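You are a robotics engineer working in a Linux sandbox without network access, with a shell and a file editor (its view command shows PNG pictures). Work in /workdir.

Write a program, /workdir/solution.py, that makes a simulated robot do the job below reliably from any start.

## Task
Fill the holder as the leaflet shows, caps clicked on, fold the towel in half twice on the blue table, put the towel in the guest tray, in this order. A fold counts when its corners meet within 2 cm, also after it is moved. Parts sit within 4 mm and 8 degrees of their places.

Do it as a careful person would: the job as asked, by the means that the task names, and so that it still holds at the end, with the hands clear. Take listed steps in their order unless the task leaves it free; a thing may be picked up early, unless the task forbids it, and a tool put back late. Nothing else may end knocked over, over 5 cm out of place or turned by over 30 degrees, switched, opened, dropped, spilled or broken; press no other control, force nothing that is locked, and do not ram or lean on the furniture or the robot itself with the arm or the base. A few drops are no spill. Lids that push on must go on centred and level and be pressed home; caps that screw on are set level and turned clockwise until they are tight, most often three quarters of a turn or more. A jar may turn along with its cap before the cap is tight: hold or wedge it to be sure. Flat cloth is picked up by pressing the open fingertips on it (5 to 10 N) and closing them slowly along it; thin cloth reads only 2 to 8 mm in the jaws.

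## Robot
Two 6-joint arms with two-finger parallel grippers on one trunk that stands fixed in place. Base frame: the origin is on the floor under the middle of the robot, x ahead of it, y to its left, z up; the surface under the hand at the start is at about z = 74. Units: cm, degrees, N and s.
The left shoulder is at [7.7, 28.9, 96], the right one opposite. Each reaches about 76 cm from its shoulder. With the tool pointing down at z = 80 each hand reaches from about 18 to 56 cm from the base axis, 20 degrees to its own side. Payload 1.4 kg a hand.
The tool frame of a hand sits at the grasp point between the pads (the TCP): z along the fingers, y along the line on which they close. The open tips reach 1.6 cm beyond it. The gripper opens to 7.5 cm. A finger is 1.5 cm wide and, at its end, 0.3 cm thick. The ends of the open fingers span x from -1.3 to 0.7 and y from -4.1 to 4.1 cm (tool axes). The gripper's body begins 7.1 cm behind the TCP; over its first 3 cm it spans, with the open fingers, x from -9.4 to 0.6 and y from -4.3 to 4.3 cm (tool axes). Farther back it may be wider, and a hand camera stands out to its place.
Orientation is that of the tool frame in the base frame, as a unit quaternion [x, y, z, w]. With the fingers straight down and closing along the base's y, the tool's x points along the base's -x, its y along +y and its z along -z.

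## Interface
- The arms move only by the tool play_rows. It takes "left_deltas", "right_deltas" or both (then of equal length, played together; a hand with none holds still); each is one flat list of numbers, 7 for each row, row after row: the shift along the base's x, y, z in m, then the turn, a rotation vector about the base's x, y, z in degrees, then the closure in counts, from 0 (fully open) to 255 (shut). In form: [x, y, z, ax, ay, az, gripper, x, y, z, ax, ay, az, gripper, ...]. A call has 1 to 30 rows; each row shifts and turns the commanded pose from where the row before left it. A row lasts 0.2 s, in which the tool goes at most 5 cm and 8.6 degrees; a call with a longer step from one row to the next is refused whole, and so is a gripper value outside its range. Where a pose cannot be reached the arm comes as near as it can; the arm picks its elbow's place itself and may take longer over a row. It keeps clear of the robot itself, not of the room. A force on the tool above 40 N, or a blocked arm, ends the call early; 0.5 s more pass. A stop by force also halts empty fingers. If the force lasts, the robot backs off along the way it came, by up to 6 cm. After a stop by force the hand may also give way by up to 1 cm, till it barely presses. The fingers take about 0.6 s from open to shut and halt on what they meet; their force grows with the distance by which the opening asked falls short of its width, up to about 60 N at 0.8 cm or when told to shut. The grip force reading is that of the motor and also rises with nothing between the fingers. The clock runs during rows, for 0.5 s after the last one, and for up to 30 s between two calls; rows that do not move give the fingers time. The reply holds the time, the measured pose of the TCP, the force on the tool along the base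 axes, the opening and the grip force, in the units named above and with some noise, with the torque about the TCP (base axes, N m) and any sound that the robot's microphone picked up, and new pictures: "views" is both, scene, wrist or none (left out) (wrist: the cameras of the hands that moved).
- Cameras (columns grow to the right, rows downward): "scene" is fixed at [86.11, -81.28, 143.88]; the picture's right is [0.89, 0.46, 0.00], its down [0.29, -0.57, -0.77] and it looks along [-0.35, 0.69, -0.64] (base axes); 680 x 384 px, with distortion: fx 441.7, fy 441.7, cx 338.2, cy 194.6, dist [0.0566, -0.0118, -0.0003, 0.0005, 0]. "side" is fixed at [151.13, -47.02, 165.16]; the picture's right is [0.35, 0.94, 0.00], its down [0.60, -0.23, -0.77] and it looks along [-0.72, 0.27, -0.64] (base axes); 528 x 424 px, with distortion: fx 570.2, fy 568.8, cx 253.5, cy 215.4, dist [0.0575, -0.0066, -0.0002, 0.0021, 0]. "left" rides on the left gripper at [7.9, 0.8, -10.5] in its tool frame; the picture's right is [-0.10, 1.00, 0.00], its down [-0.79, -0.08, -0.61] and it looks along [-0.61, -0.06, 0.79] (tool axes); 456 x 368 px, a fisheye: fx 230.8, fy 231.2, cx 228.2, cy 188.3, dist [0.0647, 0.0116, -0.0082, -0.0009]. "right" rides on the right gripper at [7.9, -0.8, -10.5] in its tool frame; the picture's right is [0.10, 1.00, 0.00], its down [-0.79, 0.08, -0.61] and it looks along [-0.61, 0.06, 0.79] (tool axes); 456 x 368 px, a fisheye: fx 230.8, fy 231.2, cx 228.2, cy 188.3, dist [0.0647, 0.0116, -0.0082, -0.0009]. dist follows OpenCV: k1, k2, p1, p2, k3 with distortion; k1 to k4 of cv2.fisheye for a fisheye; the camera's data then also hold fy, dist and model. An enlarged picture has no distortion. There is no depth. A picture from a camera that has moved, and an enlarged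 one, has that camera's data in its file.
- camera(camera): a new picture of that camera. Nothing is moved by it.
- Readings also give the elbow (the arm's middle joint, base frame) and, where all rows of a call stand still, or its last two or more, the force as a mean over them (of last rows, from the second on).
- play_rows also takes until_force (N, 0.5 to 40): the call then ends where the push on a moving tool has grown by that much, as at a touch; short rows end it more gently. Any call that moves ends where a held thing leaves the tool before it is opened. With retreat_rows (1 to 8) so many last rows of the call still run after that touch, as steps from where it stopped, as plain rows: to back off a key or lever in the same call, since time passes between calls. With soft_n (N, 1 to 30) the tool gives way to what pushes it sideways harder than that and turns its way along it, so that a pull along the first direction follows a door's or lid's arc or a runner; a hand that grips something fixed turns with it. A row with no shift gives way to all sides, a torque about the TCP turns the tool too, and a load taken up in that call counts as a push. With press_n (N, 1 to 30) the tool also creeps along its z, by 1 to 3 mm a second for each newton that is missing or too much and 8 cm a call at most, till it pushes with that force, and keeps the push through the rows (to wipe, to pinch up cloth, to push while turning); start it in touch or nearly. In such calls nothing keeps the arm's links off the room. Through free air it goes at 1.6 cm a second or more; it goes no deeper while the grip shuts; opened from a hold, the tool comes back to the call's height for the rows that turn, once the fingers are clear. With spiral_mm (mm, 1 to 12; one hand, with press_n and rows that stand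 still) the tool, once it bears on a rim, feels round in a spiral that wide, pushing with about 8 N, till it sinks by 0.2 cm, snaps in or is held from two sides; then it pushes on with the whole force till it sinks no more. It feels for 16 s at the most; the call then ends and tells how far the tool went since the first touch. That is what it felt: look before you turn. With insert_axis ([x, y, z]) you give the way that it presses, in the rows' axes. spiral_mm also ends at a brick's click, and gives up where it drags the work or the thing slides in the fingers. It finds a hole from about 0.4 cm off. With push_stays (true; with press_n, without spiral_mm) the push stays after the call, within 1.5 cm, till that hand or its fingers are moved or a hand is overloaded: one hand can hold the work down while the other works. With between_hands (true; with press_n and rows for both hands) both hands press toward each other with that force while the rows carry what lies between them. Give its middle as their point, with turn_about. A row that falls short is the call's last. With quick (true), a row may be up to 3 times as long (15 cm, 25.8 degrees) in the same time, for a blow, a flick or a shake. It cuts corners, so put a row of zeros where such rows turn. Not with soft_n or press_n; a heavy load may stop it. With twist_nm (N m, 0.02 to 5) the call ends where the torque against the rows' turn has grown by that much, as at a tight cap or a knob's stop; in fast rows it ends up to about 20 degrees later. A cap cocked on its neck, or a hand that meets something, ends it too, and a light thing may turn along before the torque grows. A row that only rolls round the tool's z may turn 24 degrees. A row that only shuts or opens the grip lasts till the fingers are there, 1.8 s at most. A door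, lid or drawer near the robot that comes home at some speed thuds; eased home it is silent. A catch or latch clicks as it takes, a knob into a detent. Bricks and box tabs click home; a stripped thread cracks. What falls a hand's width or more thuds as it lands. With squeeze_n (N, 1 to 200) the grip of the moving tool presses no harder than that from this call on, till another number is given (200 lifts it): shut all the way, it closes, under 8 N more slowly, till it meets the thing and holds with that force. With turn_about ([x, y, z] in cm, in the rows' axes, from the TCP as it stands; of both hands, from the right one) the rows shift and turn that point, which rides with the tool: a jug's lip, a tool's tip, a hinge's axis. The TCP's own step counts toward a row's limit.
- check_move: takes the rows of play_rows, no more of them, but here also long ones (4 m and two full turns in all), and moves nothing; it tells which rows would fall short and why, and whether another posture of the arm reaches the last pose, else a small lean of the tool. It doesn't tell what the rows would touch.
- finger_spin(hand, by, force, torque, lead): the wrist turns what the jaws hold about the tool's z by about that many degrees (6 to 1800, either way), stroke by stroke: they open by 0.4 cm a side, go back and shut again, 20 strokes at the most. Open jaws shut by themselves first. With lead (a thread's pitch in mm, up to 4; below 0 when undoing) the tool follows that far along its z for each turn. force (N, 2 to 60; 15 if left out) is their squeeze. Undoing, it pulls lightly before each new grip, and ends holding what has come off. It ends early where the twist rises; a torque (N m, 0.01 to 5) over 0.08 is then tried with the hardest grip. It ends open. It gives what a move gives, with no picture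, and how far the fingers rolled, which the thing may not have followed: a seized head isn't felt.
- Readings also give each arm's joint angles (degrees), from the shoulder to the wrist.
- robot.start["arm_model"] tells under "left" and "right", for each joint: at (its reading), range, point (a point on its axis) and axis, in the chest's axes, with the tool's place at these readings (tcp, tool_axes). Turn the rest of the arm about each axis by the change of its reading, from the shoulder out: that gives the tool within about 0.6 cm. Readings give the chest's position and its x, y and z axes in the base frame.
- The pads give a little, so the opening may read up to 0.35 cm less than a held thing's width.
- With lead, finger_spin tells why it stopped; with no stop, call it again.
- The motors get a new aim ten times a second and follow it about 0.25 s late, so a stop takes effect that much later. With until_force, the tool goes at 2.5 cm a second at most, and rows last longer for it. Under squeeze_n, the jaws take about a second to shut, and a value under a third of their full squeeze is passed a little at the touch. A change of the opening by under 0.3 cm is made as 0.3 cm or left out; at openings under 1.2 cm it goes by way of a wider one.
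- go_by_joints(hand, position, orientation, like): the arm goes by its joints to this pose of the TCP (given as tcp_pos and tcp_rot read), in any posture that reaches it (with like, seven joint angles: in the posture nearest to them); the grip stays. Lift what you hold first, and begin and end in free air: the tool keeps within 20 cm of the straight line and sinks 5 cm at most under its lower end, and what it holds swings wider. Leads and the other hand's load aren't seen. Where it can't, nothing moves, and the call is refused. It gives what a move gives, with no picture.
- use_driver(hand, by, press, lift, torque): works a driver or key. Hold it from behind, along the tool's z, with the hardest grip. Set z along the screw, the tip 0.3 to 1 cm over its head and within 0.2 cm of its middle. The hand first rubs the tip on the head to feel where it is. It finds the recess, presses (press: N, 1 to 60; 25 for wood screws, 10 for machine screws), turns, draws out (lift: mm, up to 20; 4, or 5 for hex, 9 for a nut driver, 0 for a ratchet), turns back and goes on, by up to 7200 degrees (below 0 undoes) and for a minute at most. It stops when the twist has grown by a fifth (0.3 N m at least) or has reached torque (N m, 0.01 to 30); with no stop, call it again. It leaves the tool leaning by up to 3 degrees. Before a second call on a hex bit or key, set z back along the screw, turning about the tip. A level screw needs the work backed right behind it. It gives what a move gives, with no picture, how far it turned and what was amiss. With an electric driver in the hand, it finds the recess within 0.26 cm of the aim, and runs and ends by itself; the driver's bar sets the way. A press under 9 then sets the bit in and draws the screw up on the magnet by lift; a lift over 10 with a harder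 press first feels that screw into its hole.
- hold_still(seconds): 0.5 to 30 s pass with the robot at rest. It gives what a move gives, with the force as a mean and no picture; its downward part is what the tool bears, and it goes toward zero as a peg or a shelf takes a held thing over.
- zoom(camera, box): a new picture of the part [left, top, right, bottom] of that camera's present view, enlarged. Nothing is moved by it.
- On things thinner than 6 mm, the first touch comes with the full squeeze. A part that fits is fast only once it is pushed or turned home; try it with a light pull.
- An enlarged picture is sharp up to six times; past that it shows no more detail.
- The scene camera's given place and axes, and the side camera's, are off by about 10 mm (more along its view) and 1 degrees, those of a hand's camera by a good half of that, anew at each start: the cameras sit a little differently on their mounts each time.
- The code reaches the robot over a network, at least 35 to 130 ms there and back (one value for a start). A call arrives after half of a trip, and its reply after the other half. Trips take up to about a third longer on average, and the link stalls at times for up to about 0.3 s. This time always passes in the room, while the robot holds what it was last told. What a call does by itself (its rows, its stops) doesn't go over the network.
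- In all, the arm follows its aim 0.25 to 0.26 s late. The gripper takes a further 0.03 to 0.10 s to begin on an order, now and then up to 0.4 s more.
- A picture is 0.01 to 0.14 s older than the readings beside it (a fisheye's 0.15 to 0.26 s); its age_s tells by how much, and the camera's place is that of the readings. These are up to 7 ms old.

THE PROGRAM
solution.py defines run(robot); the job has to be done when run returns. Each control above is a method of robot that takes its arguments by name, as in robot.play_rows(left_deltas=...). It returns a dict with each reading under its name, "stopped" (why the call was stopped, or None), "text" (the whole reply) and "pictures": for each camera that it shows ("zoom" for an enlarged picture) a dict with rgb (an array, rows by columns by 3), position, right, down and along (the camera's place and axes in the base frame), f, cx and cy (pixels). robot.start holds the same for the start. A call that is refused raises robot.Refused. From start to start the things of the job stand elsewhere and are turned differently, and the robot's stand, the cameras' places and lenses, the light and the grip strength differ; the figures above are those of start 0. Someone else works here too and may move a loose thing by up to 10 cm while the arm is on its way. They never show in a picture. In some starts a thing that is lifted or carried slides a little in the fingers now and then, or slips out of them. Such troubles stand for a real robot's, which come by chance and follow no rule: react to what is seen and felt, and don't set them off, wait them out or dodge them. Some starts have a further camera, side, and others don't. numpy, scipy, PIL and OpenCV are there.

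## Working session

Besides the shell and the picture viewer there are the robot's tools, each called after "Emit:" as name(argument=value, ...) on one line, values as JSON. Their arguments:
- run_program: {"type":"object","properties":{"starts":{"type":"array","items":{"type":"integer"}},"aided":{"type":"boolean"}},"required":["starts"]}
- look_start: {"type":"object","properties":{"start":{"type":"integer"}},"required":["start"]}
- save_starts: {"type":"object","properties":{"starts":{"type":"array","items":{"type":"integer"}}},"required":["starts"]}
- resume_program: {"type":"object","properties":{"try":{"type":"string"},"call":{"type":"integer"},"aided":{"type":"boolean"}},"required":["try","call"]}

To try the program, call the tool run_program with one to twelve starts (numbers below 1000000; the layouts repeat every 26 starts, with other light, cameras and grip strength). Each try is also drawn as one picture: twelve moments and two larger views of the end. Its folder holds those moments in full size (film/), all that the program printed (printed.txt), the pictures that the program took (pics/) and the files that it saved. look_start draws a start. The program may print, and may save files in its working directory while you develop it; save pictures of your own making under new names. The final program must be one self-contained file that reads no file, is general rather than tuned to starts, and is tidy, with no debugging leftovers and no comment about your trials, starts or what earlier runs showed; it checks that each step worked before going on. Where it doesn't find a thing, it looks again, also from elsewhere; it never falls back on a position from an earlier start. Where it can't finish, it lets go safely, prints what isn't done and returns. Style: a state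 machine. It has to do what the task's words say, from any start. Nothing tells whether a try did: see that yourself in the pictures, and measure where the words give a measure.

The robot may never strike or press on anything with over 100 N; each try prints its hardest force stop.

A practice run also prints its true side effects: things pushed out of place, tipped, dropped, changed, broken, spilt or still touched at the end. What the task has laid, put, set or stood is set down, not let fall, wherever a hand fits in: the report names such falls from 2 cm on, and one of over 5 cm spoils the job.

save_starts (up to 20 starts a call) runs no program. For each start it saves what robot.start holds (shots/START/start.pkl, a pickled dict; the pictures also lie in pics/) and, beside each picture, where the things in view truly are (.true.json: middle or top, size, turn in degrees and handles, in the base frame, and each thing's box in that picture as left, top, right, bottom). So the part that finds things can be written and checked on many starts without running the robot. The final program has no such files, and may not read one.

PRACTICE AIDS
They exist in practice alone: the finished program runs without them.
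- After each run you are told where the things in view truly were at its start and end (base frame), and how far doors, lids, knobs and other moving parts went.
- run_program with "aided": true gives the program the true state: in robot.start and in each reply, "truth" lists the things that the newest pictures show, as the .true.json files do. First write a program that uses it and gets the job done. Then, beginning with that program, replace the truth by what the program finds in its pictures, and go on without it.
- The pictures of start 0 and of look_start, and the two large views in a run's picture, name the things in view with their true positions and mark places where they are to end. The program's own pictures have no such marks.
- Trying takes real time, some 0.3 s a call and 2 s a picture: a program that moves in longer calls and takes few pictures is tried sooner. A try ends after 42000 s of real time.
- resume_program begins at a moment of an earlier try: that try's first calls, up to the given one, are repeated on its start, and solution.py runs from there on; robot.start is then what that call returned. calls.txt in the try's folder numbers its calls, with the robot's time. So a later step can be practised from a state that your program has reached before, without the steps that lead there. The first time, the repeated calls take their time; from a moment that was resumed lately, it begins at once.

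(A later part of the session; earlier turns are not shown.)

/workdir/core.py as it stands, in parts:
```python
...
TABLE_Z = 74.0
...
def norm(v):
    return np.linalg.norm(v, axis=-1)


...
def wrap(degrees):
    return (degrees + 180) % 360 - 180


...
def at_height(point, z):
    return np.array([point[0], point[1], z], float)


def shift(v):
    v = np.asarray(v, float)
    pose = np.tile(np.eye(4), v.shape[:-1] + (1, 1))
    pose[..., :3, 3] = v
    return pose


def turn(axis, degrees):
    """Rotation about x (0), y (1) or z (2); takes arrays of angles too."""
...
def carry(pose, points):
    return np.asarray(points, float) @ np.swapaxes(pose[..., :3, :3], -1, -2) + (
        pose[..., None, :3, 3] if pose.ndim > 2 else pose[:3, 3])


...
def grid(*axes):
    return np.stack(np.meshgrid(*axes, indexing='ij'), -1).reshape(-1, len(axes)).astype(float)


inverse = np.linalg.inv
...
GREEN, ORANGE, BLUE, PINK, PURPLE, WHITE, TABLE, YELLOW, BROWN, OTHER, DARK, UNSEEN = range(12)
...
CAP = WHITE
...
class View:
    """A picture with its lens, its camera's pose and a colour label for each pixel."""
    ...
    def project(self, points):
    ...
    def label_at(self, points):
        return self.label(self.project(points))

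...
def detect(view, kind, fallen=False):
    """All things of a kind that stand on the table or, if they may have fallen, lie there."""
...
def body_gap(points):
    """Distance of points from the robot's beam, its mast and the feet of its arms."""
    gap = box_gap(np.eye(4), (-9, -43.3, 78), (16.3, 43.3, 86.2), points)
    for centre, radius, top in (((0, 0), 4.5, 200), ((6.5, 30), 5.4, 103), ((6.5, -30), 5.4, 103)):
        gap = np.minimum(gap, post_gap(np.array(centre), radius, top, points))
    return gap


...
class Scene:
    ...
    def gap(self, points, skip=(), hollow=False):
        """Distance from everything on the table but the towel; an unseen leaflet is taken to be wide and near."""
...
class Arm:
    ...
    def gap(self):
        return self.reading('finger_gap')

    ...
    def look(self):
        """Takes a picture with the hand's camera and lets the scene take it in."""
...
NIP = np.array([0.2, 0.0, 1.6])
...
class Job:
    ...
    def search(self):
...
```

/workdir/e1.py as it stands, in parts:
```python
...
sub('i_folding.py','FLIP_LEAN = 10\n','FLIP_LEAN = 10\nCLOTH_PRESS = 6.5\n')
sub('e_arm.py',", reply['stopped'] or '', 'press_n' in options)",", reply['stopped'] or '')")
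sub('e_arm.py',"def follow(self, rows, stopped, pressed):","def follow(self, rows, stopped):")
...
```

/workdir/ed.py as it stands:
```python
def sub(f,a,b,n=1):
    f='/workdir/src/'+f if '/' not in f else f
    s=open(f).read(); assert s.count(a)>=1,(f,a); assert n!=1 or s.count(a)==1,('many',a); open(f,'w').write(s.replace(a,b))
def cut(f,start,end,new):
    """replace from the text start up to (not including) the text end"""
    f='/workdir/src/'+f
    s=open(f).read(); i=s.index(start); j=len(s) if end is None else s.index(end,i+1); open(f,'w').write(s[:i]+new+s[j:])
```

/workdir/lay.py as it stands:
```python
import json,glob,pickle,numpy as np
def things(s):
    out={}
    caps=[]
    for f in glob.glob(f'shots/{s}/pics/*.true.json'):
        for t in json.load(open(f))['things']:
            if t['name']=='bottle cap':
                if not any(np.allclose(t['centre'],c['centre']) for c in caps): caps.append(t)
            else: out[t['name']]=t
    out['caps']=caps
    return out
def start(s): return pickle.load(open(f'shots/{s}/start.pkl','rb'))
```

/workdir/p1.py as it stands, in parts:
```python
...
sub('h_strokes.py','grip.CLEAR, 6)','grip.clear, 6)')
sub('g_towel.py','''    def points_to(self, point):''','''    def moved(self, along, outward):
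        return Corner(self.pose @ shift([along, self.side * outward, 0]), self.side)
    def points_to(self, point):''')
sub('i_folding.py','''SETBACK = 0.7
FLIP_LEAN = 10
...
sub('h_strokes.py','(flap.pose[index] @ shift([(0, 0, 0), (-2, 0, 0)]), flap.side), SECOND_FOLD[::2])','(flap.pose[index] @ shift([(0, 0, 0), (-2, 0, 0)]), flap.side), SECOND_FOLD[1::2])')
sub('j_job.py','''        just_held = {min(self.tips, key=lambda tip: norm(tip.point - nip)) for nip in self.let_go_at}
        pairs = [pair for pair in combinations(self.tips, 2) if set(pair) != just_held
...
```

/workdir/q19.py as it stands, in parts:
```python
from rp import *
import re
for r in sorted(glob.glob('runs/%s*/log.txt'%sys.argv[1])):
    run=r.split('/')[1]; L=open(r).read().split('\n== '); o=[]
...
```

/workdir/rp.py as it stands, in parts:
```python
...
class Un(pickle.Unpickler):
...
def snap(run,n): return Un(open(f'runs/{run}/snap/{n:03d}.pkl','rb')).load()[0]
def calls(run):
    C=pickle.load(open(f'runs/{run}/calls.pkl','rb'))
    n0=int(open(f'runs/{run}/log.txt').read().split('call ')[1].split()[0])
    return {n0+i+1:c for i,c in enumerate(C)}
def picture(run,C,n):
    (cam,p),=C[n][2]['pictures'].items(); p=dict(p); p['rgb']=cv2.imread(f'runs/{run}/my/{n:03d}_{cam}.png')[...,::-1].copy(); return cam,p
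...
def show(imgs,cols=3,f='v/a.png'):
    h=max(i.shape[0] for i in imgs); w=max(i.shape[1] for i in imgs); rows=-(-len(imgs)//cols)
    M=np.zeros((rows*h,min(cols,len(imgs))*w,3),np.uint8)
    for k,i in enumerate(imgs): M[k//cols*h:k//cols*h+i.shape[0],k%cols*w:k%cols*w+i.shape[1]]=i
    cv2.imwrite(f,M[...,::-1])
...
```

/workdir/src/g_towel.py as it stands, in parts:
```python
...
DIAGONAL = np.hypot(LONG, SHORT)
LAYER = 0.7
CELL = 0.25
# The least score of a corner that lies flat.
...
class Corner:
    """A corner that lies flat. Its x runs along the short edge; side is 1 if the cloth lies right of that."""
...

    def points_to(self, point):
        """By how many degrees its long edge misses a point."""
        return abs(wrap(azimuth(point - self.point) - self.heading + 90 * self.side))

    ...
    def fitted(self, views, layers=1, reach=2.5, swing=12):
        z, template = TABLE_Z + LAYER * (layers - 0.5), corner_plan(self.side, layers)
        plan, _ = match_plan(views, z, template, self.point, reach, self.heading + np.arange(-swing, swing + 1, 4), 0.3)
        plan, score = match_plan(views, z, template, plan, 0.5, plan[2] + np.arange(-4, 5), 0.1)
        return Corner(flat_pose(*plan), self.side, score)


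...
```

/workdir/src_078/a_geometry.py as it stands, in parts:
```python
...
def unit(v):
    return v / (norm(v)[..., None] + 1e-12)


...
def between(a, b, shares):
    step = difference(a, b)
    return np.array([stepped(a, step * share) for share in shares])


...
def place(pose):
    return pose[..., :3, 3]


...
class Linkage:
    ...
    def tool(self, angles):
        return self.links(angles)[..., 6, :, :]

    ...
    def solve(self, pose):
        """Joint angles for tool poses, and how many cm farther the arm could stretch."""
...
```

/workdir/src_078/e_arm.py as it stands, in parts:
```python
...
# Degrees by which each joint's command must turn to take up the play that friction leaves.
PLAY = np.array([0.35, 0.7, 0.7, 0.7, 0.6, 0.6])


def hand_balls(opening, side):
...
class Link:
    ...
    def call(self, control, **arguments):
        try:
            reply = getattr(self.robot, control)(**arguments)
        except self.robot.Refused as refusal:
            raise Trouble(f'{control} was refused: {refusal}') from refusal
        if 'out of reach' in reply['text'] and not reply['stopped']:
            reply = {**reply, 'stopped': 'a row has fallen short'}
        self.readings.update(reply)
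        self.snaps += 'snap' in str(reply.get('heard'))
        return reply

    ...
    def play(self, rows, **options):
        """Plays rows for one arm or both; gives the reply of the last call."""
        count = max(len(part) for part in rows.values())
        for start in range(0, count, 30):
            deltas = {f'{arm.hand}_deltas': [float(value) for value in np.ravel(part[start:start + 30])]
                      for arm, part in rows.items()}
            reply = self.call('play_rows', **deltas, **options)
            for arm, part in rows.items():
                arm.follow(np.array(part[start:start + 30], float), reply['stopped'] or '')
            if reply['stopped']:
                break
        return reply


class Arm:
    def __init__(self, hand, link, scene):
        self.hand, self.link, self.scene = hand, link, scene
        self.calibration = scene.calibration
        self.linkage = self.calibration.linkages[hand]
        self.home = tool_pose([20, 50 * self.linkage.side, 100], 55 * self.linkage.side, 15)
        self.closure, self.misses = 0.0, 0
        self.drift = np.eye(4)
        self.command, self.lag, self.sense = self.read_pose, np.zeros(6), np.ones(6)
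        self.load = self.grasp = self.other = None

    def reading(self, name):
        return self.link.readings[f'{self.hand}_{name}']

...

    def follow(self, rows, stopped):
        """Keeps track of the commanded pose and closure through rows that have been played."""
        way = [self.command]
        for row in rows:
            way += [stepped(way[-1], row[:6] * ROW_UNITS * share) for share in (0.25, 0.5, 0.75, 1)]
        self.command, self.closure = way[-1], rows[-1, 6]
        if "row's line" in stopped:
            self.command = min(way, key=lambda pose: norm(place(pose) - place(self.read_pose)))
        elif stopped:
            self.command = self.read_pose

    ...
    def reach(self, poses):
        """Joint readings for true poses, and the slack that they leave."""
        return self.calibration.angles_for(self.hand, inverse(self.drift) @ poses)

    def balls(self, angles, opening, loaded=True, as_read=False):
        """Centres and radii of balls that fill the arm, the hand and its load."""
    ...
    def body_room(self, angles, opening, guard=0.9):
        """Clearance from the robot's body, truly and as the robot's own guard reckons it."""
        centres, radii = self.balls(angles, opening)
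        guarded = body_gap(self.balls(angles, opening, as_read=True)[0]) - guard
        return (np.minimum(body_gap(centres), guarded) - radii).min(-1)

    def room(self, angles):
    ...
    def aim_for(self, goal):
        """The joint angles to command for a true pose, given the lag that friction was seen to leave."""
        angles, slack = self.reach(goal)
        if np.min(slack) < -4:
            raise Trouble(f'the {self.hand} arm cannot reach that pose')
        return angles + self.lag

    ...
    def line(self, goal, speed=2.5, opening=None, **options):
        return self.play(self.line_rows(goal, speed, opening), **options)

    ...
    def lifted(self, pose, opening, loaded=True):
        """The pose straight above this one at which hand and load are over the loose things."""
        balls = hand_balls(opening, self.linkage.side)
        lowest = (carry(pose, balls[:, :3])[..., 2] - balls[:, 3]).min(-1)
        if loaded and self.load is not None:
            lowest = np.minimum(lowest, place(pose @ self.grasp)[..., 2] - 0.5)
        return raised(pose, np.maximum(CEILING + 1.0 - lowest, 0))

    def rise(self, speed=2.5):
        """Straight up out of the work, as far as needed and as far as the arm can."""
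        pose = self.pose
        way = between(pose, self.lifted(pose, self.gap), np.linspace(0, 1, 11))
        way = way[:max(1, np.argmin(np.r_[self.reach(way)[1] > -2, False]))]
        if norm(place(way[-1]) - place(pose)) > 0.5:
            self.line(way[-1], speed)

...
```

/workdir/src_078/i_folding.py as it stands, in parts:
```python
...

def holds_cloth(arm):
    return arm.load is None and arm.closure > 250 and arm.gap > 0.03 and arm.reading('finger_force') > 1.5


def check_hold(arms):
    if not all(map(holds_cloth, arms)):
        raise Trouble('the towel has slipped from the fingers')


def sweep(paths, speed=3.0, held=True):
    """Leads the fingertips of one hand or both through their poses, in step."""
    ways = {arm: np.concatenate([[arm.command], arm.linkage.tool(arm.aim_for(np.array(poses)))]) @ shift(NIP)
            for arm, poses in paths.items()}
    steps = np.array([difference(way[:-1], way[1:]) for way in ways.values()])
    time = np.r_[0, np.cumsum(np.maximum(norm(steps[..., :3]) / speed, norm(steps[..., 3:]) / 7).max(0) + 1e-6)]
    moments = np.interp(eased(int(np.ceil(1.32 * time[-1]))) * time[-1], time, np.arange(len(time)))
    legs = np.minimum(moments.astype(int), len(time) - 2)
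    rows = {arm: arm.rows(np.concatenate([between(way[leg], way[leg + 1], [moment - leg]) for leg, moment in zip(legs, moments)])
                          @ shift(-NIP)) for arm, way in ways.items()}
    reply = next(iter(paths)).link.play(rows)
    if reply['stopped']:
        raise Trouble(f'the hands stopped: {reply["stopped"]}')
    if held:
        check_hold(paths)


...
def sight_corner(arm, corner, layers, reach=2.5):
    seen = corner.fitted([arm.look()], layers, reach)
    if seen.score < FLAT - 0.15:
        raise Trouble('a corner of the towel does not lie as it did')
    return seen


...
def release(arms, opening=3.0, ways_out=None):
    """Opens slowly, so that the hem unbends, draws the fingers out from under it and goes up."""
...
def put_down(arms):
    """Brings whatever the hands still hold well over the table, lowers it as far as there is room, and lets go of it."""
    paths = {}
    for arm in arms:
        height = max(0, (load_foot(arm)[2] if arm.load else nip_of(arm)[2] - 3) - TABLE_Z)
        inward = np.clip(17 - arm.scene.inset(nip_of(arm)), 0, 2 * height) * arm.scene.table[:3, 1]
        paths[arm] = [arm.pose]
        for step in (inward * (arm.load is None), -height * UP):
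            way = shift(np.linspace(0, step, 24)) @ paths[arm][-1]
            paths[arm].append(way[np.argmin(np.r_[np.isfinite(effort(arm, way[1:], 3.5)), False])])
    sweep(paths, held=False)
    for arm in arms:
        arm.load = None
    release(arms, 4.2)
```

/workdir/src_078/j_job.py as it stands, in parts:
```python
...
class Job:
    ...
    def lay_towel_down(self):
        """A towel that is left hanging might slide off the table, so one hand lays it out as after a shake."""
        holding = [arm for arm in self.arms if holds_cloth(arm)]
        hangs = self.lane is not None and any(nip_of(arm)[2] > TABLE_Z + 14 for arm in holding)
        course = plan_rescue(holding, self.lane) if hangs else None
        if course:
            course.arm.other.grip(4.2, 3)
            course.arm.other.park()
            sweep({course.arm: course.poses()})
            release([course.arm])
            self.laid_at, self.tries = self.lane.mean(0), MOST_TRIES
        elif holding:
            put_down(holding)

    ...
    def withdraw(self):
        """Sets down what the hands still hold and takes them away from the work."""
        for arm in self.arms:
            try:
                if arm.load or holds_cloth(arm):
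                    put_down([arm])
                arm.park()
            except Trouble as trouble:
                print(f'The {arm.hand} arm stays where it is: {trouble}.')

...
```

```bash
cd /workdir && grep -n "==\|TROUBLE\|things\|way " runs/079_start196/log.txt | cut -c1-230 | sed -n '/TROUBLE the left arm stopped: stopped in row 10/,$p' | awk 'NR<30 || /shift/'; grep -B8 "TROUBLE the left arm stopped: stopped in row 10" runs/079_start196/log.txt | cut -c1-220
```

```text
258:   TROUBLE the left arm stopped: stopped in row 10 (left hand): the held thing left the tool; the commanded pose is now the measured one
259:== recover call 175 real 285
260:== choose call 175 real 285
261:   way cap left slant 38.0 [-24.67   0.  ] [-18.66   0.  ] cost 9.1 final True at [44.52 12.31 74.  ] to [63.63 10.53 81.  ]
262:== pick call 175 real 285
275:== put call 184 real 298
292:== choose call 197 real 331
293:   way cap left slant 30.0 [-16.64   0.  ] [-15.99   0.  ] cost 7.7 final True at [46.7  17.83 74.  ] to [59.62 14.64 81.  ]
294:== pick call 197 real 331
307:== put call 206 real 344
325:== choose call 220 real 380
326:== search call 220 real 381
330:   things [(4, [71.4, 2.6], 30.0), (3, [67.6, 6.6], 26.8), (2, [63.4, 10.6], 22.8), (1, [59.6, 14.6], 18.8), (0, [55.5, 18.5], 17.2)]
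331:== choose call 223 real 384
332:== search call 223 real 384
335:   things [(4, [71.3, 2.7], 30.8), (3, [67.5, 6.6], 27.6), (2, [63.4, 10.7], 23.6), (1, [59.6, 14.6], 19.6), (0, [55.6, 18.5], 18.0)]
336:== choose call 225 real 386
337:== search call 225 real 386
340:   things [(4, [71.3, 2.7], 31.6), (3, [67.5, 6.5], 28.4), (2, [63.4, 10.7], 23.6), (1, [59.6, 14.6], 20.4), (0, [55.5, 18.5], 18.8)]
341:== choose call 227 real 388
342:== search call 227 real 388
345:   things [(4, [71.3, 2.7], 32.4), (3, [67.5, 6.6], 29.2), (2, [63.4, 10.7], 24.4), (1, [59.6, 14.6], 21.2), (0, [55.5, 18.5], 18.8)]
346:== choose call 229 real 391
347:== search call 229 real 391
350:   things [(4, [71.3, 2.7], 33.2), (3, [67.5, 6.6], 30.0), (2, [63.4, 10.7], 25.2), (1, [59.6, 14.6], 22.0), (0, [55.5, 18.5], 19.6)]
351:== choose call 231 real 394
352:== search call 231 real 394
355:   things [(4, [71.3, 2.7], 34.0), (3, [67.5, 6.6], 30.8), (2, [63.4, 10.7], 26.0), (1, [59.6, 14.6], 22.8), (0, [55.5, 18.5], 19.6)]
356:== choose call 233 real 397
370:== shift_towel call 238 real 405
      approach [-0.02  0.01 -0.08 -0.28  0.27 -0.05]
171 camera left _look2>look>picture
172 t231 pick>pick_up>grip 1 {'squeeze_n': 45} l [33.37 33.76 75.4 ] F[ 0.6  0.6 -0.7] gap 2.38/41.4 
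173 t233 pick_up>rise>line 6  l [33.29 33.59 85.53] F[-0.6  0.3 -0.7] gap 2.38/41.5 
174 camera left _look2>look>picture
      check_load [0.73 0.   1.9 ] foot [34.04 33.83 84.1 ] [('bottle cap', [33.8, 33.8, 84.9], 0)]
== put call 174 real 280
175 t236 bring>travel>pass_through 14  l [58.55 19.43 89.27] F[ 2.4 -0.3  0.7] gap 0.0/44.8 stopped in row 10 (left hand): the held thing left the tool; the commanded  heard: thud
   TROUBLE the left arm stopped: stopped in row 10 (left hand): the held thing left the tool; the commanded pose is now the measured one
```

```bash
cd /workdir && cat > q29.py <<'E'
from rp import *
rows=[]
for f in sorted(glob.glob('runs/0[67]*/snap/look*.pkl')):
    try: name,c,v,T=Un(open(f,'rb')).load()
    except Exception as e: continue
    if name!='sight2': continue
    l=carry(inverse(c.pose),T)*(1,c.side,1)
    half=l[:,2].max()>4
    if not half: continue
    P=at_height(carry(c.pose,grid(np.arange(9,17,.1),-c.side*np.array([1,2,3,4]),[0])),TABLE_Z+1.05); lab=v.label_at(P)
    depth=9+(lab==YELLOW).sum()/40; 
    Q=at_height(carry(c.pose,grid(np.arange(-8,0,.1),-c.side*np.array([1,2,3,4]),[0])),TABLE_Z+1.05); m=(v.label_at(Q)!=UNSEEN).sum()/40
    e=carry(inverse(c.pose),v.eye)
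    rows.append((depth,m,e[0],e[2],(13-e[0])/e[2],c.score,l[l[:,2]<2][:,0].min()))
R=np.array(rows); print(R[np.argsort(R[:,1])])
E
python q29.py
```

```text
Traceback (most recent call last):
  File "/workdir/q29.py", line 10, in <module>
    P=at_height(carry(c.pose,grid(np.arange(9,17,.1),-c.side*np.array([1,2,3,4]),[0])),TABLE_Z+1.05); lab=v.label_at(P)
  File "/workdir/core.py", line 50, in at_height
    return np.array([point[0], point[1], z], float)
           ~~~~~~~~^^^^^^^^^^^^^^^^^^^^^^^^^^^^^^^^
ValueError: setting an array element with a sequence. The requested array has an inhomogeneous shape after 1 dimensions. The detected shape was (3,) + inhomogeneous part.
```

```bash
cd /workdir && sed -i 's/at_height(carry(c.pose,grid(\(np.arange([^)]*)\),-c.side\*np.array(\[1,2,3,4\]),\[0\])),TABLE_Z+1.05)/carry(c.pose,grid(\1,-c.side*np.array([1,2,3,4]),[1.05]))/' q29.py && python q29.py
```

```text
[[12.07  0.   -4.89 20.45  0.87  0.83  0.02]
 [11.8   0.   -4.97 20.6   0.87  0.83 -0.64]
 [10.93  0.   -6.64 19.39  1.01  0.82 -0.91]
 [11.4   0.   -6.76 18.91  1.05  0.84 -1.16]
 [ 9.75  0.03 -9.07 17.23  1.28  0.83 -2.1 ]
 [13.15  0.33 -5.35 20.32  0.9   0.9   0.59]
 [12.65  0.35 -5.42 22.    0.84  0.92  0.91]
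 [12.65  0.5  -5.27 20.42  0.89  0.91  0.65]
 [12.28  0.55 -5.23 20.55  0.89  0.9   0.24]
 [12.75  0.6  -5.47 20.48  0.9   0.93  0.47]
 [12.55  1.8  -2.47 24.02  0.64  0.98  0.37]
 [12.7   2.83 -3.89 22.63  0.75  0.92  0.83]
 [12.7   2.85 -3.52 22.36  0.74  1.    0.08]
 [12.8   2.88 -3.59 22.72  0.73  0.98  1.6 ]
 [12.5   2.9  -3.49 22.17  0.74  1.   -0.64]
 [12.7   2.9  -3.85 21.62  0.78  0.99  0.22]
 [12.55  2.9  -3.32 21.56  0.76  1.01 -0.08]
 [12.57  2.98 -3.57 20.78  0.8   0.95  0.35]
 [12.55  2.98 -3.85 21.36  0.79  0.97 -0.47]
 [12.65  3.   -4.47 23.58  0.74  1.07  0.46]
 [12.53  3.02 -3.98 23.39  0.73  1.03  0.12]
 [12.5   3.08 -3.45 22.42  0.73  0.96 -0.12]
 [13.15  3.12 -3.82 22.33  0.75  0.98 -0.33]
 [12.78  3.17 -3.21 22.45  0.72  0.97  0.26]
 [12.22  3.17 -3.39 20.8   0.79  1.07  0.39]
 [12.6   3.33 -1.53 23.21  0.63  1.01  0.57]
 [12.47  3.4  -3.45 22.09  0.74  0.96 -0.14]
 [12.45  3.55 -4.38 23.65  0.73  0.99 -0.75]
 [12.32  3.55 -4.05 21.    0.81  0.98 -0.57]
 [12.8   3.58 -3.76 22.7   0.74  0.94 -0.17]
 [12.35  3.6  -3.85 22.42  0.75  1.    1.21]
 [12.47  3.7  -4.34 21.5   0.81  0.98 -0.34]
 [12.5   3.75 -3.97 22.53  0.75  0.92 -0.38]
 [12.4   3.88 -3.5  22.13  0.75  0.96 -0.64]
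 [12.35  3.95 -3.07 22.32  0.72  0.88 -0.24]
 [12.55  4.12 -2.05 23.38  0.64  0.97  0.65]
 [12.65  4.15 -4.88 22.85  0.78  0.97  0.32]
 [12.62  4.38 -2.14 22.33  0.68  0.98 -0.51]
 [12.78  4.4  -4.81 22.83  0.78  0.97  0.15]
 [12.6   4.47 -4.95 21.67  0.83  0.98 -0.14]
 [12.3   4.58 -4.81 21.66  0.82  1.   -0.01]
 [12.4   5.62 -3.34 22.95  0.71  0.97  1.07]
 [12.68  6.   -3.51 23.05  0.72  0.94  1.14]]
```

```bash
cd /workdir && cp src_078/g_towel.py src/ && python - <<'E'
from ed import *
sub('g_towel.py','''    def points_to(self, point):''','''    def opposite(self):
        """Once the towel is folded: the corner at the other end of the short edge."""
        return Corner(self.pose @ shift([FOLDED_DEPTH, 0, 0]) @ turn(2, 180), -self.side, self.score)

    def points_to(self, point):''')
sub('g_towel.py','''LAYER = 0.7
''','''FOLDED_DEPTH = 12.55
LAYER = 0.7
''')
sub('i_folding.py','''    seen = corner.fitted([arm.look()], layers, reach)
''','''    """Looks where a corner lies. If the picture of a folded towel ends short of it, the opposite corner tells."""
    view = arm.look()
    seen = corner.fitted([view], layers, reach)
    if layers > 1 and view.label_at(carry(seen.pose, [-1, 0, 1])) == UNSEEN:
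        seen = corner.opposite().fitted([view], layers, reach).opposite()
''')
E
python build.py dev.py >/dev/null; cat > q29.py <<'E'
from rp import *
rows={}
for f in sorted(glob.glob('runs/0[67]*/snap/look*.pkl')):
    try: name,c,v,T=Un(open(f,'rb')).load()
    except Exception as e: continue
    if name not in('sight2','sight4'): continue
    n=int(name[-1]); l=carry(inverse(c.pose),T)*(1,c.side,1); half=l[:,2].max()>4 and n==2
    o=c.opposite().fitted([v],n,4 if half else 2.5).opposite(); cut=v.label_at(carry(c.pose,[-1,0,1]))==UNSEEN
    d=(carry(inverse(c.pose),carry(o.pose,[6.3,0,0]))-[6.3,0,0])*(1,c.side,1)
    rows.setdefault((n,bool(half),bool(cut)),[]).append((*d[:2],c.side*wrap(o.heading-c.heading),o.score))
for k,R in rows.items():
    R=np.array(R); print(k,len(R),R.mean(0),R.std(0),R.min(0),R.max(0))
    if k[2]: print(R)
E
python q29.py
```

```text
(2, False, False) 43 [ 0.58  0.04 -0.63  0.93] [0.3  0.12 2.48 0.02] [-0.13 -0.26 -7.    0.89] [1.28 0.27 5.   0.97]
(2, True, False) 33 [-0.12  0.07  1.3   0.82] [1.09 0.18 3.72 0.12] [ -4.6   -0.28 -11.     0.59] [0.61 0.39 7.   1.06]
(4, False, False) 68 [ 0.74 -0.08 -3.53  0.85] [0.91 0.27 6.24 0.08] [ -1.66  -1.74 -16.     0.5 ] [ 2.4   0.49 12.    0.95]
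(2, True, True) 10 [-0.46  0.    2.9   0.89] [1.11 0.13 2.74 0.03] [-2.96 -0.22 -2.    0.82] [0.89 0.17 7.   0.95]
[[ 0.7  -0.22  1.    0.88]
 [-1.63  0.16  4.    0.82]
 [-0.16 -0.02 -1.    0.87]
 [-0.35  0.17  4.    0.91]
 [-2.96 -0.01  6.    0.95]
 [-1.22  0.02  7.    0.9 ]
 [ 0.31 -0.18 -2.    0.87]
 [ 0.89  0.06  4.    0.92]
 [-0.04  0.14  4.    0.89]
 [-0.2  -0.12  2.    0.89]]
(4, False, True) 10 [ 1.82 -0.13 -7.3   0.82] [1.33 0.34 5.66 0.08] [ -0.88  -0.79 -14.     0.63] [3.38 0.39 4.   0.92]
[[  0.28  -0.09   2.     0.92]
 [  0.72  -0.33  -5.     0.91]
 [  2.75  -0.04 -11.     0.84]
 [  2.58  -0.79  -9.     0.63]
 [  3.38   0.27 -11.     0.8 ]
 [  3.13  -0.12 -12.     0.81]
 [  1.53  -0.54  -8.     0.79]
 [  2.83   0.1  -14.     0.84]
 [ -0.88  -0.13   4.     0.75]
 [  1.87   0.39  -9.     0.88]]
```

```bash
cd /workdir && python - <<'E'
from ed import *
sub('i_folding.py','''If the picture of a folded towel ends''','''If the picture of the strip ends''')
sub('i_folding.py','''layers > 1 and view.label_at(carry(seen.pose, [-1, 0, 1]))''','''layers == 2 and view.label_at(carry(seen.pose, [-0.5, 0, 1]))''')
E
python build.py dev.py >/dev/null; cat > q30.py <<'E'
from rp import *
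run='079_start196'; C=calls(run); job=snap(run,220); sc=job.scene; p=np.array([62.7,27.1,75.2])
print('leaflet local',carry(inverse(sc.leaflet),p),'holder local',carry(inverse(sc.holder),p),sc.gap(p),sc.last_known)
ims=[]
for n in C:
    if n>175 and C[n][0]=='camera':
        cam,pic=picture(run,C,n); v=View(pic,sc.blues.get(cam)); v.camera=cam
        if v.label_at(p)==UNSEEN or norm(v.eye-p)>45: continue
        S=detect(v,CAP,True); px=v.project(p); print(n,cam,round(norm(v.eye-p)),[(s.pixel.round(),round(s.quality,2),s.attitude) for s in S if norm(s.pixel-px)<40])
        im=np.pad(pic['rgb'],((60,60),(60,60),(0,0))); x,y=px.round().astype(int)+60; im=cv2.resize(im[y-45:y+45,x-45:x+45],None,fx=2.5,fy=2.5,interpolation=cv2.INTER_CUBIC); cv2.putText(im,str(n),(3,15),0,.5,(255,0,0),2); ims.append(im)
show(ims[:24],6)
E
python q30.py
```

```text
leaflet local [-20.02  -1.03   1.2 ] holder local [-12.19  11.1    1.2 ] 1.44599550293706 {0: array([27.66, 39.48, 74.  ]), 5: array([58.95, 18.95, 74.  ])}
177 left 33 []
179 left 31 []
181 left 30 []
184 left 33 []
197 left 20 []
199 left 32 []
201 left 29 []
203 left 28 []
206 left 32 []
208 left 23 []
210 left 23 []
220 left 22 []
223 left 36 []
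225 left 35 []
227 left 27 []
231 left 39 []
233 left 31 []
245 left 44 []
256 left 40 []
272 left 41 []
```

View /workdir/v/a.png

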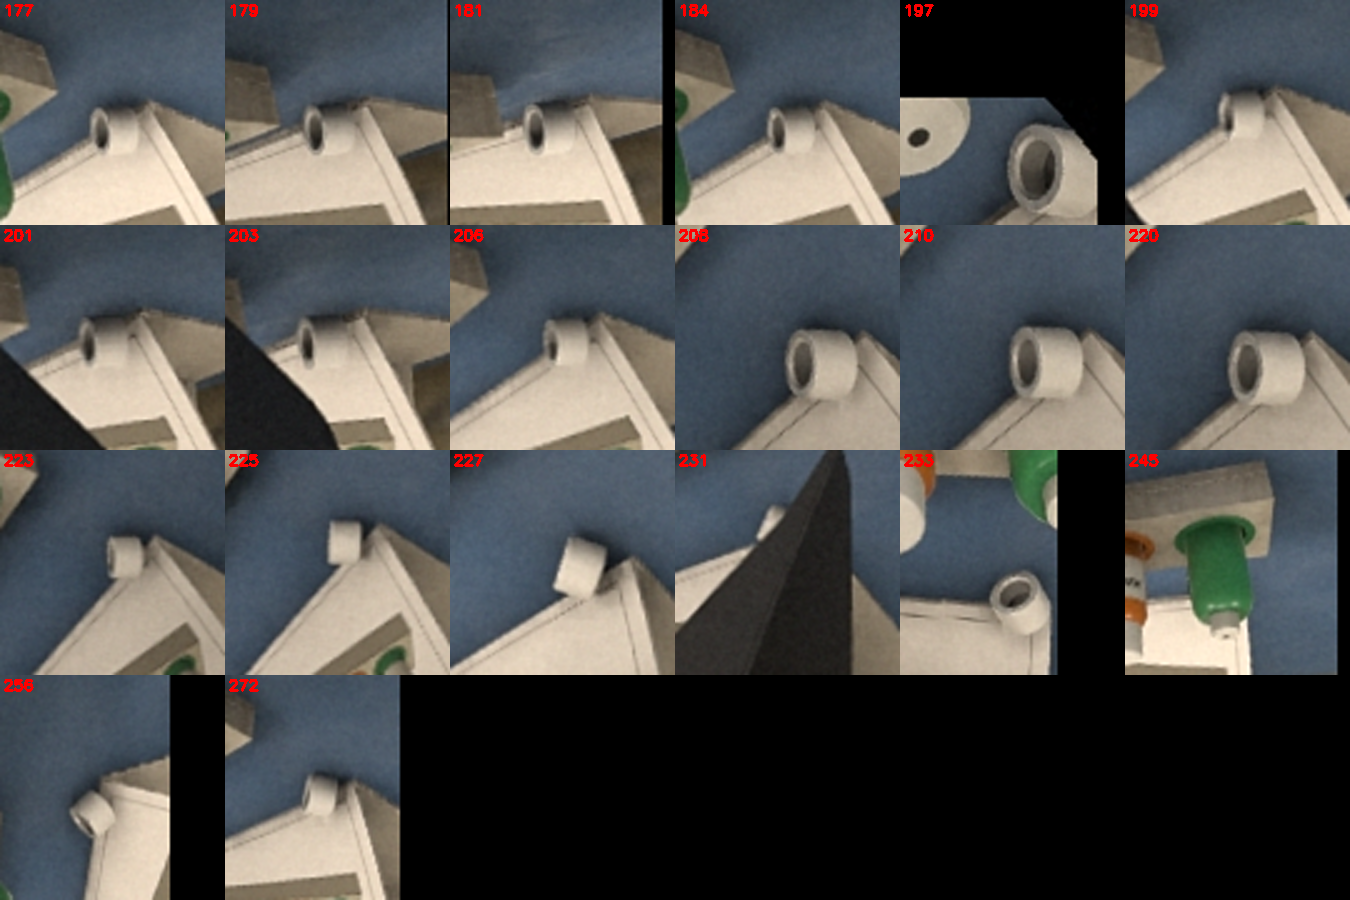

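```bash
cd /workdir && head -30 src/a_geometry.py && python - <<'E'
from ed import *
sub('e_arm.py','''        if 'out of reach' in reply['text'] and not reply['stopped']:
            reply = {**reply, 'stopped': 'a row has fallen short'}
''','')
cut('e_arm.py','''        """Plays rows for one arm or both; gives the reply of the last call."""''','''

class Arm:''','''        """Plays rows for one arm or both, and goes on after one that falls a little short. Gives the last reply."""
        start = shortfall = 0
        while True:
            parts = {arm: np.array(part[start:start + 30], float) for arm, part in rows.items()}
            reply = self.call('play_rows', **{f'{arm.hand}_deltas': part.ravel().tolist() for arm, part in parts.items()}, **options)
            short = {hand: (int(row), float(cm) + float(degrees) / 8) for hand, row, cm, degrees in FELL_SHORT.findall(reply['text'])}
            played = min([30] + [row for row, _ in short.values()])
            for arm, part in parts.items():
                arm.follow(part[:played], reply['stopped'] or '', arm.hand in short)
            start, shortfall = start + played, shortfall + sum(amount for _, amount in short.values())
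            if shortfall > 3 and not reply['stopped']:
                return {**reply, 'stopped': 'the way is out of reach'}
            if reply['stopped'] or start >= max(map(len, rows.values())):
                return reply
''')
sub('e_arm.py','''    def follow(self, rows, stopped):''','''    def follow(self, rows, stopped, fell_short):''')
sub('e_arm.py','''        elif stopped:
            self.command = self.read_pose''','''        elif stopped or fell_short:
            self.command = self.read_pose''')
sub('e_arm.py','''PLAY = np.array([0.35, 0.7, 0.7, 0.7, 0.6, 0.6])
''','''PLAY = np.array([0.35, 0.7, 0.7, 0.7, 0.6, 0.6])
FELL_SHORT = re.compile(r'(left|right) hand out of reach\\D*(\\d+).*?short by ([\\d.]+) cm and ([\\d.]+) degrees')
''')
E
python - <<'E'
import pickle,glob,re,collections
R=re.compile(r'(left|right) hand out of reach\D*(\d+).*?short by ([\d.]+) cm and ([\d.]+) degrees'); K=collections.Counter()
for d in sorted(glob.glob('/workdir/runs/0*')):
    try: C=pickle.load(open(d+'/calls.pkl','rb'))
    except Exception: continue
    for c,a,r in C:
        for l in r['text'].split('\n'):
            if 'out of reach' in l or 'short' in l: K[(bool(R.search(l)),bool(r['stopped']),re.sub(r'[\d.]+','#',l).replace('right','left')[:200],tuple(k for k in r if 'reach' in k))]+=1
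for k,v in K.items(): print(v,k)
E
```

```text
"""Fill the bottle holder, click the caps on, fold the towel twice and lay it in the guest tray.

The cameras calibrate the arms on the things that stand on the table; a state machine then works
through the job and looks after every step. Units: cm, degrees, N. Poses are 4 x 4 matrices.
"""
from itertools import combinations, permutations, product

import cv2
import numpy as np
from scipy import ndimage
from scipy.spatial import cKDTree
from scipy.spatial.transform import Rotation

HANDS = ('left', 'right')
UP = np.array([0.0, 0.0, 1.0])
TABLE_Z = 74.0


class Trouble(Exception):
    """A step did not go as planned; the state machine decides what comes next."""


# ---------------------------------------------------------------------------------------------
# Geometry
# ---------------------------------------------------------------------------------------------

def norm(v):
    return np.linalg.norm(v, axis=-1)


4 (True, False, "left hand out of reach, approached as far as the arm can: row # (row #: the arm would meet the robot's body; short by # cm and # degrees)", ('left hand out of reach, approached as far as the arm can',))
5 (True, False, "left hand out of reach, approached as far as the arm can: row # (row #: the arm can't take that pose from this posture; short by # cm and # degrees)", ('right hand out of reach, approached as far as the arm can',))
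15 (True, False, 'left hand out of reach, approached as far as the arm can: row # (row #: the arm would meet the other arm; short by # cm and # degrees)', ('left hand out of reach, approached as far as the arm can',))
1 (True, False, 'left hand out of reach, approached as far as the arm can: row # (row #: the arm would meet the other arm; short by # cm and # degrees)', ('right hand out of reach, approached as far as the arm can',))
4 (True, False, 'left hand out of reach, approached as far as the arm can: row # (row #: joint # at its end (# is at the shoulder); short by # cm and # degrees)', ('right hand out of reach, approached as far as the arm can',))
4 (True, False, "left hand out of reach, approached as far as the arm can: row # (row #: the arm would meet the robot's body; short by # cm and # degrees)", ('right hand out of reach, approached as far as the arm can',))
1 (True, False, 'left hand out of reach, approached as far as the arm can: row # (row #: joint # at its end (# is at the shoulder); short by # cm and # degrees)', ('left hand out of reach, approached as far as the arm can',))
1 (True, True, "left hand out of reach, approached as far as the arm can: row # (row #: the arm can't take that pose from this posture; short by # cm and # degrees)", ('right hand out of reach, approached as far as the arm can',))
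2 (True, True, 'left hand out of reach, approached as far as the arm can: row # (row #: joint # at its end (# is at the shoulder); short by # cm and # degrees)', ('left hand out of reach, approached as far as the arm can',))
1 (True, True, "left hand out of reach, approached as far as the arm can: row # (row #: the arm would meet the robot's body; short by # cm and # degrees)", ('right hand out of reach, approached as far as the arm can',))
26 (True, True, "left hand out of reach, approached as far as the arm can: row # (row #: the arm would meet the robot's body; short by # cm and # degrees)", ('left hand out of reach, approached as far as the arm can',))
4 (True, True, 'left hand out of reach, approached as far as the arm can: row # (row #: joint # at its end (# is at the shoulder); short by # cm and # degrees)', ('right hand out of reach, approached as far as the arm can',))
```

```bash
cd /workdir && python - <<'E'
from ed import *
sub('a_geometry.py','from itertools import','import re\nfrom itertools import')
sub('e_arm.py','''        """Straight up out of the work, as far as needed and as far as the arm can."""
        pose = self.pose
        way = between(pose, self.lifted(pose, self.gap), np.linspace(0, 1, 11))
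        way = way[:max(1, np.argmin(np.r_[self.reach(way)[1] > -2, False]))]
''','''        """Straight up out of the work, as far as needed and as far as the arm can; but first away from the robot's beam."""
        pose = self.pose
        way = between(pose, self.lifted(pose, self.gap), np.linspace(0, 1, 11))
        way = way[:max(1, np.argmin(np.r_[self.reach(way)[1] > -2, False]))]
        room = self.body_room(self.reach(way)[0], self.gap).min()
        if room < -0.4:
            way = shift((0.5 - room) * unit(place(pose) - place(pose).clip((0, -35, 0), (8, 35, 200)))) @ way
            self.line(way[0], speed)
''')
sub('e_arm.py','''        centres, radii = self.balls(angles, opening)
        guarded = body_gap(self.balls(angles, opening, as_read=True)[0]) - guard
        return (np.minimum(body_gap(centres), guarded) - radii).min(-1)''','''        centres, radii = self.balls(angles, opening)
        guarded = body_gap(self.balls(angles, opening, as_read=True)[0]) - guard
        between_fingers = body_gap(place(self.linkage.tool(angles))) - 1.2 - guard
        return np.minimum((np.minimum(body_gap(centres), guarded) - radii).min(-1), between_fingers)''')
cut('i_folding.py','def holds_cloth','def check_hold','''def pinching(arm):
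    return arm.load is None and arm.closure > 250


def holds_cloth(arm):
    return pinching(arm) and arm.gap > 0.01 and arm.reading('finger_force') > 1.5


''')
cut('i_folding.py','def sweep','    steps = np.array([difference','''def fine_way(arm, poses):
    """The fingertips' way, as read, in straight legs on which the wrist's joints turn evenly and so keep to their ranges."""
    def quartered(points):
        return np.r_[np.concatenate(np.linspace(points[:-1], points[1:], 4, endpoint=False, axis=1)), points[-1:]]

    way = arm.linkage.tool(quartered(np.r_[[arm.linkage.solve(arm.command)[0]], arm.aim_for(np.array(poses))]))
    way = np.r_[[arm.command], way[1:]] @ shift(NIP)
    way[:, :3, 3] = quartered(place(way[::4]))
    return way


def sweep(paths, speed=3.0, held=True):
    """Leads the fingertips of one hand or both through their poses, in step."""
    ways = {arm: fine_way(arm, poses) for arm, poses in paths.items()}
''')
sub('j_job.py','''        elif holding:
            put_down(holding)''','''        elif any(map(pinching, self.arms)):
            put_down(list(filter(pinching, self.arms)))''')
sub('j_job.py','if arm.load or holds_cloth(arm):','if arm.load or pinching(arm):')
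sub('i_folding.py','''    sweep(paths, held=False)
    for arm in arms:
        arm.load = None
    release(arms, 4.2)''','''    try:
        sweep(paths, held=False)
    finally:
        for arm in arms:
            arm.load = None
        release(arms, 4.2)''')
E
grep -h "gap 0\.03/" runs/079*/log.txt runs/064*/log.txt | cut -c1-200
for r in 215 206 197 199; do grep -B3 -A8 "TROUBLE the hands stopped: stopped in row" runs/079_start$r/log.txt | grep -v "zoom\|camera\|approach" | cut -c1-210; echo; done
```

```text
549 t954 lay_out>sweep>sweep 22  l [33.29 23.74 78.29] F[-0.2 -0.3  0.6] gap 0.21/52.7 r [65.27 -7.88 78.56] F[-0.2 -0.4  0.1] gap 0.03/50.1 
553 t966 recover>rise>line 4  r [65.24 -8.09 85.21] F[-1.5 -0.6 -1.5] gap 0.03/49.8 
554 t966 park>rise>line 1  r [65.35 -8.04 85.77] F[-0.4 -0.5  0.1] gap 0.03/49.8 
441 t741 shake_out>sweep>sweep 19  l [ 31.39  56.9  122.99] F[-0.4 -0.8 -1.2] gap 0.03/0.1 
      nip_hem ## op 4.2 left calls 18 gap 0.3 15.5 stray [-0.   0.1] nip [ 2.3 -1.7  0.5] tilt 13 side 1 {1: [0.9, -1.4, 1.2]}
      nip_hem ## op 5.0 right calls 18 gap 0.23 59.3 stray [0.1 0.1] nip [ 6.9 -0.6  0.9] tilt 44 side -1 {3: [7.2, -0.5, 1.2]}
333 t576 spread_out>sweep>sweep 30  l [35.04 29.84 97.54] F[1.3 1.  0.6] gap 0.29/14.7 r [56.32 -0.92 94.93] F[ 0.8  0.2 -0.2] gap 0.0/42.1 stopped in row 19 (right hand): the held thing left the tool; the comm
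   TROUBLE the hands stopped: stopped in row 19 (right hand): the held thing left the tool; the commanded pose is now the measured one
== recover call 333 real 1377
334 t578 recover>lay_towel_down>grip 3  r [56.33 -0.93 94.9 ] F[ 1.5 -0.7 -0.7] gap 4.2/0.0 
335 t584 park>travel>pass_through 27  r [ 19.56 -49.69 100.2 ] F[-0.2 -0.8  1.6] gap 4.2/0.1 
336 t590 lay_towel_down>sweep>sweep 30  l [44.52 15.31 98.02] F[-2.2  0.1 -0.9] gap 0.28/14.9 
337 t594 lay_towel_down>sweep>sweep 15  l [58.65  0.58 77.63] F[-1.6  1.1  0.8] gap 0.28/14.2 
338 t595 lay_towel_down>release>release 6  l [58.89  0.28 77.72] F[ 0.5 -0.3  0. ] gap 3.04/0.0 
339 t598 release>rise>line 8  l [58.65  0.19 84.93] F[0.1 0.1 0.3] gap 3.04/0.0 
  ## released [[39.6, 32.7, 74.3], [61.3, 1.1, 76.7], [55.5, 19.8, 74.3], [21.6, 19.3, 75.3]] open 0.57 d03,12 22.4 19.6 01,23 38.3 33.9 02,13 20.5 43.7

      nip_hem ## op 5.0 left calls 11 gap 0.88 25.3 stray [-0.  -0.1] nip [ 6.4 -2.8  0.4] tilt 13 side 1 {}
      nip_hem ## op 5.0 right calls 11 gap 0.15 55.2 stray [ 0. -0.] nip [ 6.5 -1.4 -0. ] tilt 50 side -1 {3: [4.6, -5.8, 0.3]}
522 t953 spread_out>sweep>sweep 26  l [25.82 65.17 84.68] F[-0.6 -0.4 -0.7] gap 0.65/13.3 r [33.17 33.67 86.88] F[ 0.1 -0.3 -0.4] gap 0.0/41.9 stopped in row 9 (right hand): the held thing left the tool; the co
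   TROUBLE the hands stopped: stopped in row 9 (right hand): the held thing left the tool; the commanded pose is now the measured one
== recover call 522 real 2328
523 t955 put_down>sweep>sweep 5  l [29.72 65.75 79.55] F[-0.4  0.3  1. ] gap 0.65/13.1 
524 t957 put_down>release>release 6  l [29.8  65.61 79.31] F[-0.4 -0.2 -0.1] gap 4.17/0.0 
525 t959 release>rise>line 7  l [29.81 65.19 86.72] F[-0.5  1.  -0.8] gap 4.17/0.0 
  ## released [[32.4, 36.1, 74.3], [30.7, 66.4, 74.3], [34.3, 57.5, 75.0], [31.2, 33.7, 74.3]] open 0.5 d03,12 2.7 9.6 01,23 30.3 24.0 02,13 21.5 32.7
      release 
526 t960 recover>rise>line 1  r [33.19 33.6  87.79] F[-0.6 -0.3 -0.6] gap 0.0/42.1 
== view_towel call 526 real 2350

567 t1023 shake_out>take_hold>take_hold 9  r [46.98 -9.85 76.05] F[-1.  -1.1  6.5] gap 0.24/31.2 
      nip_hem ## op 3.2 right calls 20 gap 0.24 31.2 stray [0.1 0. ] nip [ 2.2 -3.9 -0.1] tilt 13 side -1 {1: [1.7, -3.0, 0.1]}
568 t1025 shake_out>sweep>sweep 30  r [45.88 -8.87 91.54] F[ 1.9  1.4 -0.2] gap 0.0/5.8 stopped in row 12 (right hand): the held thing left the tool; the commanded
   TROUBLE the hands stopped: stopped in row 12 (right hand): the held thing left the tool; the commanded pose is now the measured one
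== recover call 568 real 2728
== view_towel call 568 real 2728
569 t1030 park>travel>pass_through 20  r [ 21.04 -49.16 100.14] F[ 0.7  0.3 -0.1] gap 0.0/4.9 
570 t1034 look_at>travel>pass_through 19  l [42.03  8.73 89.98] F[-2.1  1.   0.3] gap 7.49/0.0 
572 t1039 park>travel>pass_through 19  l [ 19.91  50.81 100.08] F[0.2 0.7 0.6] gap 7.49/0.0 
573 t1043 look_at>travel>pass_through 15  r [ 43.68 -16.09 100.08] F[-1.   0.4  0.6] gap 7.49/0.1 

329 t511 shake_out>take_hold>take_hold 9  r [43.23 -8.31 76.19] F[-0.2  0.1  1.6] gap 0.36/19.4 
      nip_hem ## op 3.2 right calls 6 gap 0.36 19.4 stray [0.  0.2] nip [ 1.9 -3.7 -1.1] tilt 12 side -1 {3: [1.8, -2.3, -1.1]}
330 t513 shake_out>sweep>sweep 29  r [42.37 -6.9  92.49] F[1.2 0.8 0.3] gap 0.0/0.1 stopped in row 12 (right hand): the held thing left the tool; the commanded
   TROUBLE the hands stopped: stopped in row 12 (right hand): the held thing left the tool; the commanded pose is now the measured one
== recover call 330 real 916
== view_towel call 330 real 916
331 t518 park>travel>pass_through 20  r [ 20.83 -50.07  99.76] F[ 1.3 -0.1  0.3] gap 0.0/0.1 
332 t522 look_at>travel>pass_through 16  l [41.32 13.85 89.9 ] F[-2.7  0.8  0.4] gap 7.44/0.1 
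334 t526 park>travel>pass_through 16  l [ 20.37  50.1  100.15] F[-0.5  0.2 -1.1] gap 7.44/0.0 
335 t530 look_at>travel>pass_through 18  r [ 44.29 -11.43 100.12] F[-0.1  0.5 -0.2] gap 7.47/0.1 
```

```bash
cd /workdir && python st.py 079 | awk '!s[$0]++' | cut -c1-200
```

```text
tart193 489 1: [ 0.1 -0.7] [0.3 0.4] len 39.6 2: [-0.  -1.4  0.3] [ 0.  -2.   1.1] [ 3.6 -1.1  2. ] [ 3.  -2.9  2.8] 
tart194 444 1: [ 0.1 -0.2] [0.4 0.7] len 39.8 2: [-0.2 -1.7  0.4] [-0.2 -1.8  1.4] [ 0.8 -1.3  1.6] [-0.1 -2.8  2.8] 3: [0.2 1.5 1.3] [1.  1.8 1.6] [0.2 0.6 3. ] 
tart194 687 1: [ 0.5 -0.1] [-0.4  1. ] len 39.6 2: [-0.1 -1.5  0.4] [ 0.4 -1.6  0.9] [-0.5 -1.4  1.3] [-0.5 -2.5  2.4] 3: [0.3 1.  1. ] [-0.6  0.8  1.5] [-0.7  0.1  2.8] 
tart197 364 1: [-0.5 -0.1] [0.  0.3] len 39.4 2: [-0.1 -1.6  0.3] [-0.7 -1.8  1.1] [ 1.4 -1.2  1.8] [ 1.  -2.7  2.6] 3: [-0.4  1.2  0.9] [1.9 2.  1.5] [1.2 0.8 3.2] 
tart199 415 1: [-0.3  0. ] [-0.1  0.7] len 39.6 2: [-0.1 -1.9  0.3] [-0.4 -1.9  0.8] [-0.3 -1.7  1.5] [-0.2 -3.4  2.3] 3: [-0.4  1.2  0.8] [-0.3  1.7  1.3] [-0.4  0.7  2.8] 
tart199 696 1: [-0.9 -0.5] [0.2 0.6] len 39.5 2: [-0.  -1.8  0.3] [-1.  -2.1  0.9] [-0.4 -1.7  1.5] [-0.9 -3.6  1.9] 3: [-0.9  0.4  1.3] [-0.5  1.4  1.6] [-1.  -0.1  2.4] 
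tart201 339 1: [-0.1 -0.4] [0.5 0.3] len 39.8 2: [-0.1 -1.6  0.3] [-0.3 -2.   0.8] [ 0.1 -1.4  1.6] [-0.6 -3.1  2.6] 3: [-0.2 -0.5  1.3] [0.7 1.1 1.5] [-0.1 -0.5  3.1] 
tart201 659 1: [ 0. -0.] [0.  0.3] len 39.6 2: [ 0.  -1.3  0.3] [-0.1 -1.4  0.9] [ 1.  -1.2  1.4] [ 0.5 -2.7  2. ] 3: [-1.   1.3  3.1] [-0.   1.   3.5] [-0.  -0.5  4.9] 
tart204 413 1: [ 0.5 -0.1] [-0.3  0.5] len 39.8 2: [-0.1 -1.5  0.5] [ 0.3 -1.5  1. ] [ 0.4 -1.4  1.8] [ 0.4 -2.9  2.4] 3: [-1.4  0.5  1.3] [-1.6  0.7  2.6] [-1.9 -1.   4.3] 
tart204 598 1: [0.3 0.2] [-0.3  1. ] len 39.5 2: [-0.1 -2.3  0.3] [ 0.1 -2.   0.8] [-0.1 -1.8  1.7] [ 0.1 -3.1  2.7] 3: [0.5 1.3 1.2] [-0.1  1.2  1.8] [0.2 0.4 3. ] 
tart206 412 1: [-0.2 -0.3] [-0.   0.7] len 39.7 2: [ 0.  -1.4  0.3] [-0.4 -1.6  0.8] [ 1.4 -1.   1.5] [ 0.6 -2.4  2.6] 3: [-0.1  1.   1. ] [1.  1.3 1.6] [0.6 0.8 2.9] 
tart206 624 1: [ 0.  -0.1] [-0.4  0.7] len 39.7 2: [ 0.  -1.7  0.3] [-0.1 -1.7  1. ] [-0.2 -1.5  1.5] [-0.2 -3.1  2.7] 3: [-0.4  0.2  1.2] [-0.   0.4  1.8] [-0.2 -1.1  3.4] 
tart208 405 1: [ 0.4 -0.2] [0.6 0.7] len 39.6 2: [-0.1 -1.6  0.3] [ 0.4 -1.8  1.1] [ 1.  -1.6  1.8] [ 0.1 -2.9  2.2] 3: [0.6 1.1 2.5] [1.2 1.  3.4] [ 0.  -0.4  5. ] 
tart208 697 1: [ 0.3 -0.4] [-0.1  0.9] len 39.6 2: [-0.1 -1.3  0.3] [ 0.2 -1.6  0.9] [-0.2 -1.8  1.4] [-0.3 -2.7  2.3] 3: [0.1 1.1 0.9] [-0.3  1.5  1.5] [-0.2  0.8  2.8] 
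tart212 297 1: [ 0.5 -0.2] [0.  0.4] len 39.5 2: [-0.2 -1.3  0.3] [ 0.3 -1.4  1. ] [-0.3 -1.4  1.5] [-0.5 -2.8  1.9] 3: [0.1 0.1 1.4] [-0.3  0.2  1.9] [-0.9 -1.   2.5] 
tart215 412 1: [-0.  -0.3] [-0.9  0.7] len 39.6 2: [-0.1 -1.6  0.4] [-0.2 -1.6  1.1] [-0.  -1.3  1.9] [ 0.6 -2.8  2.3] 3: [-0.6  1.   1.1] [-0.   1.9  1.3] [0.1 0.8 2.3] 
```

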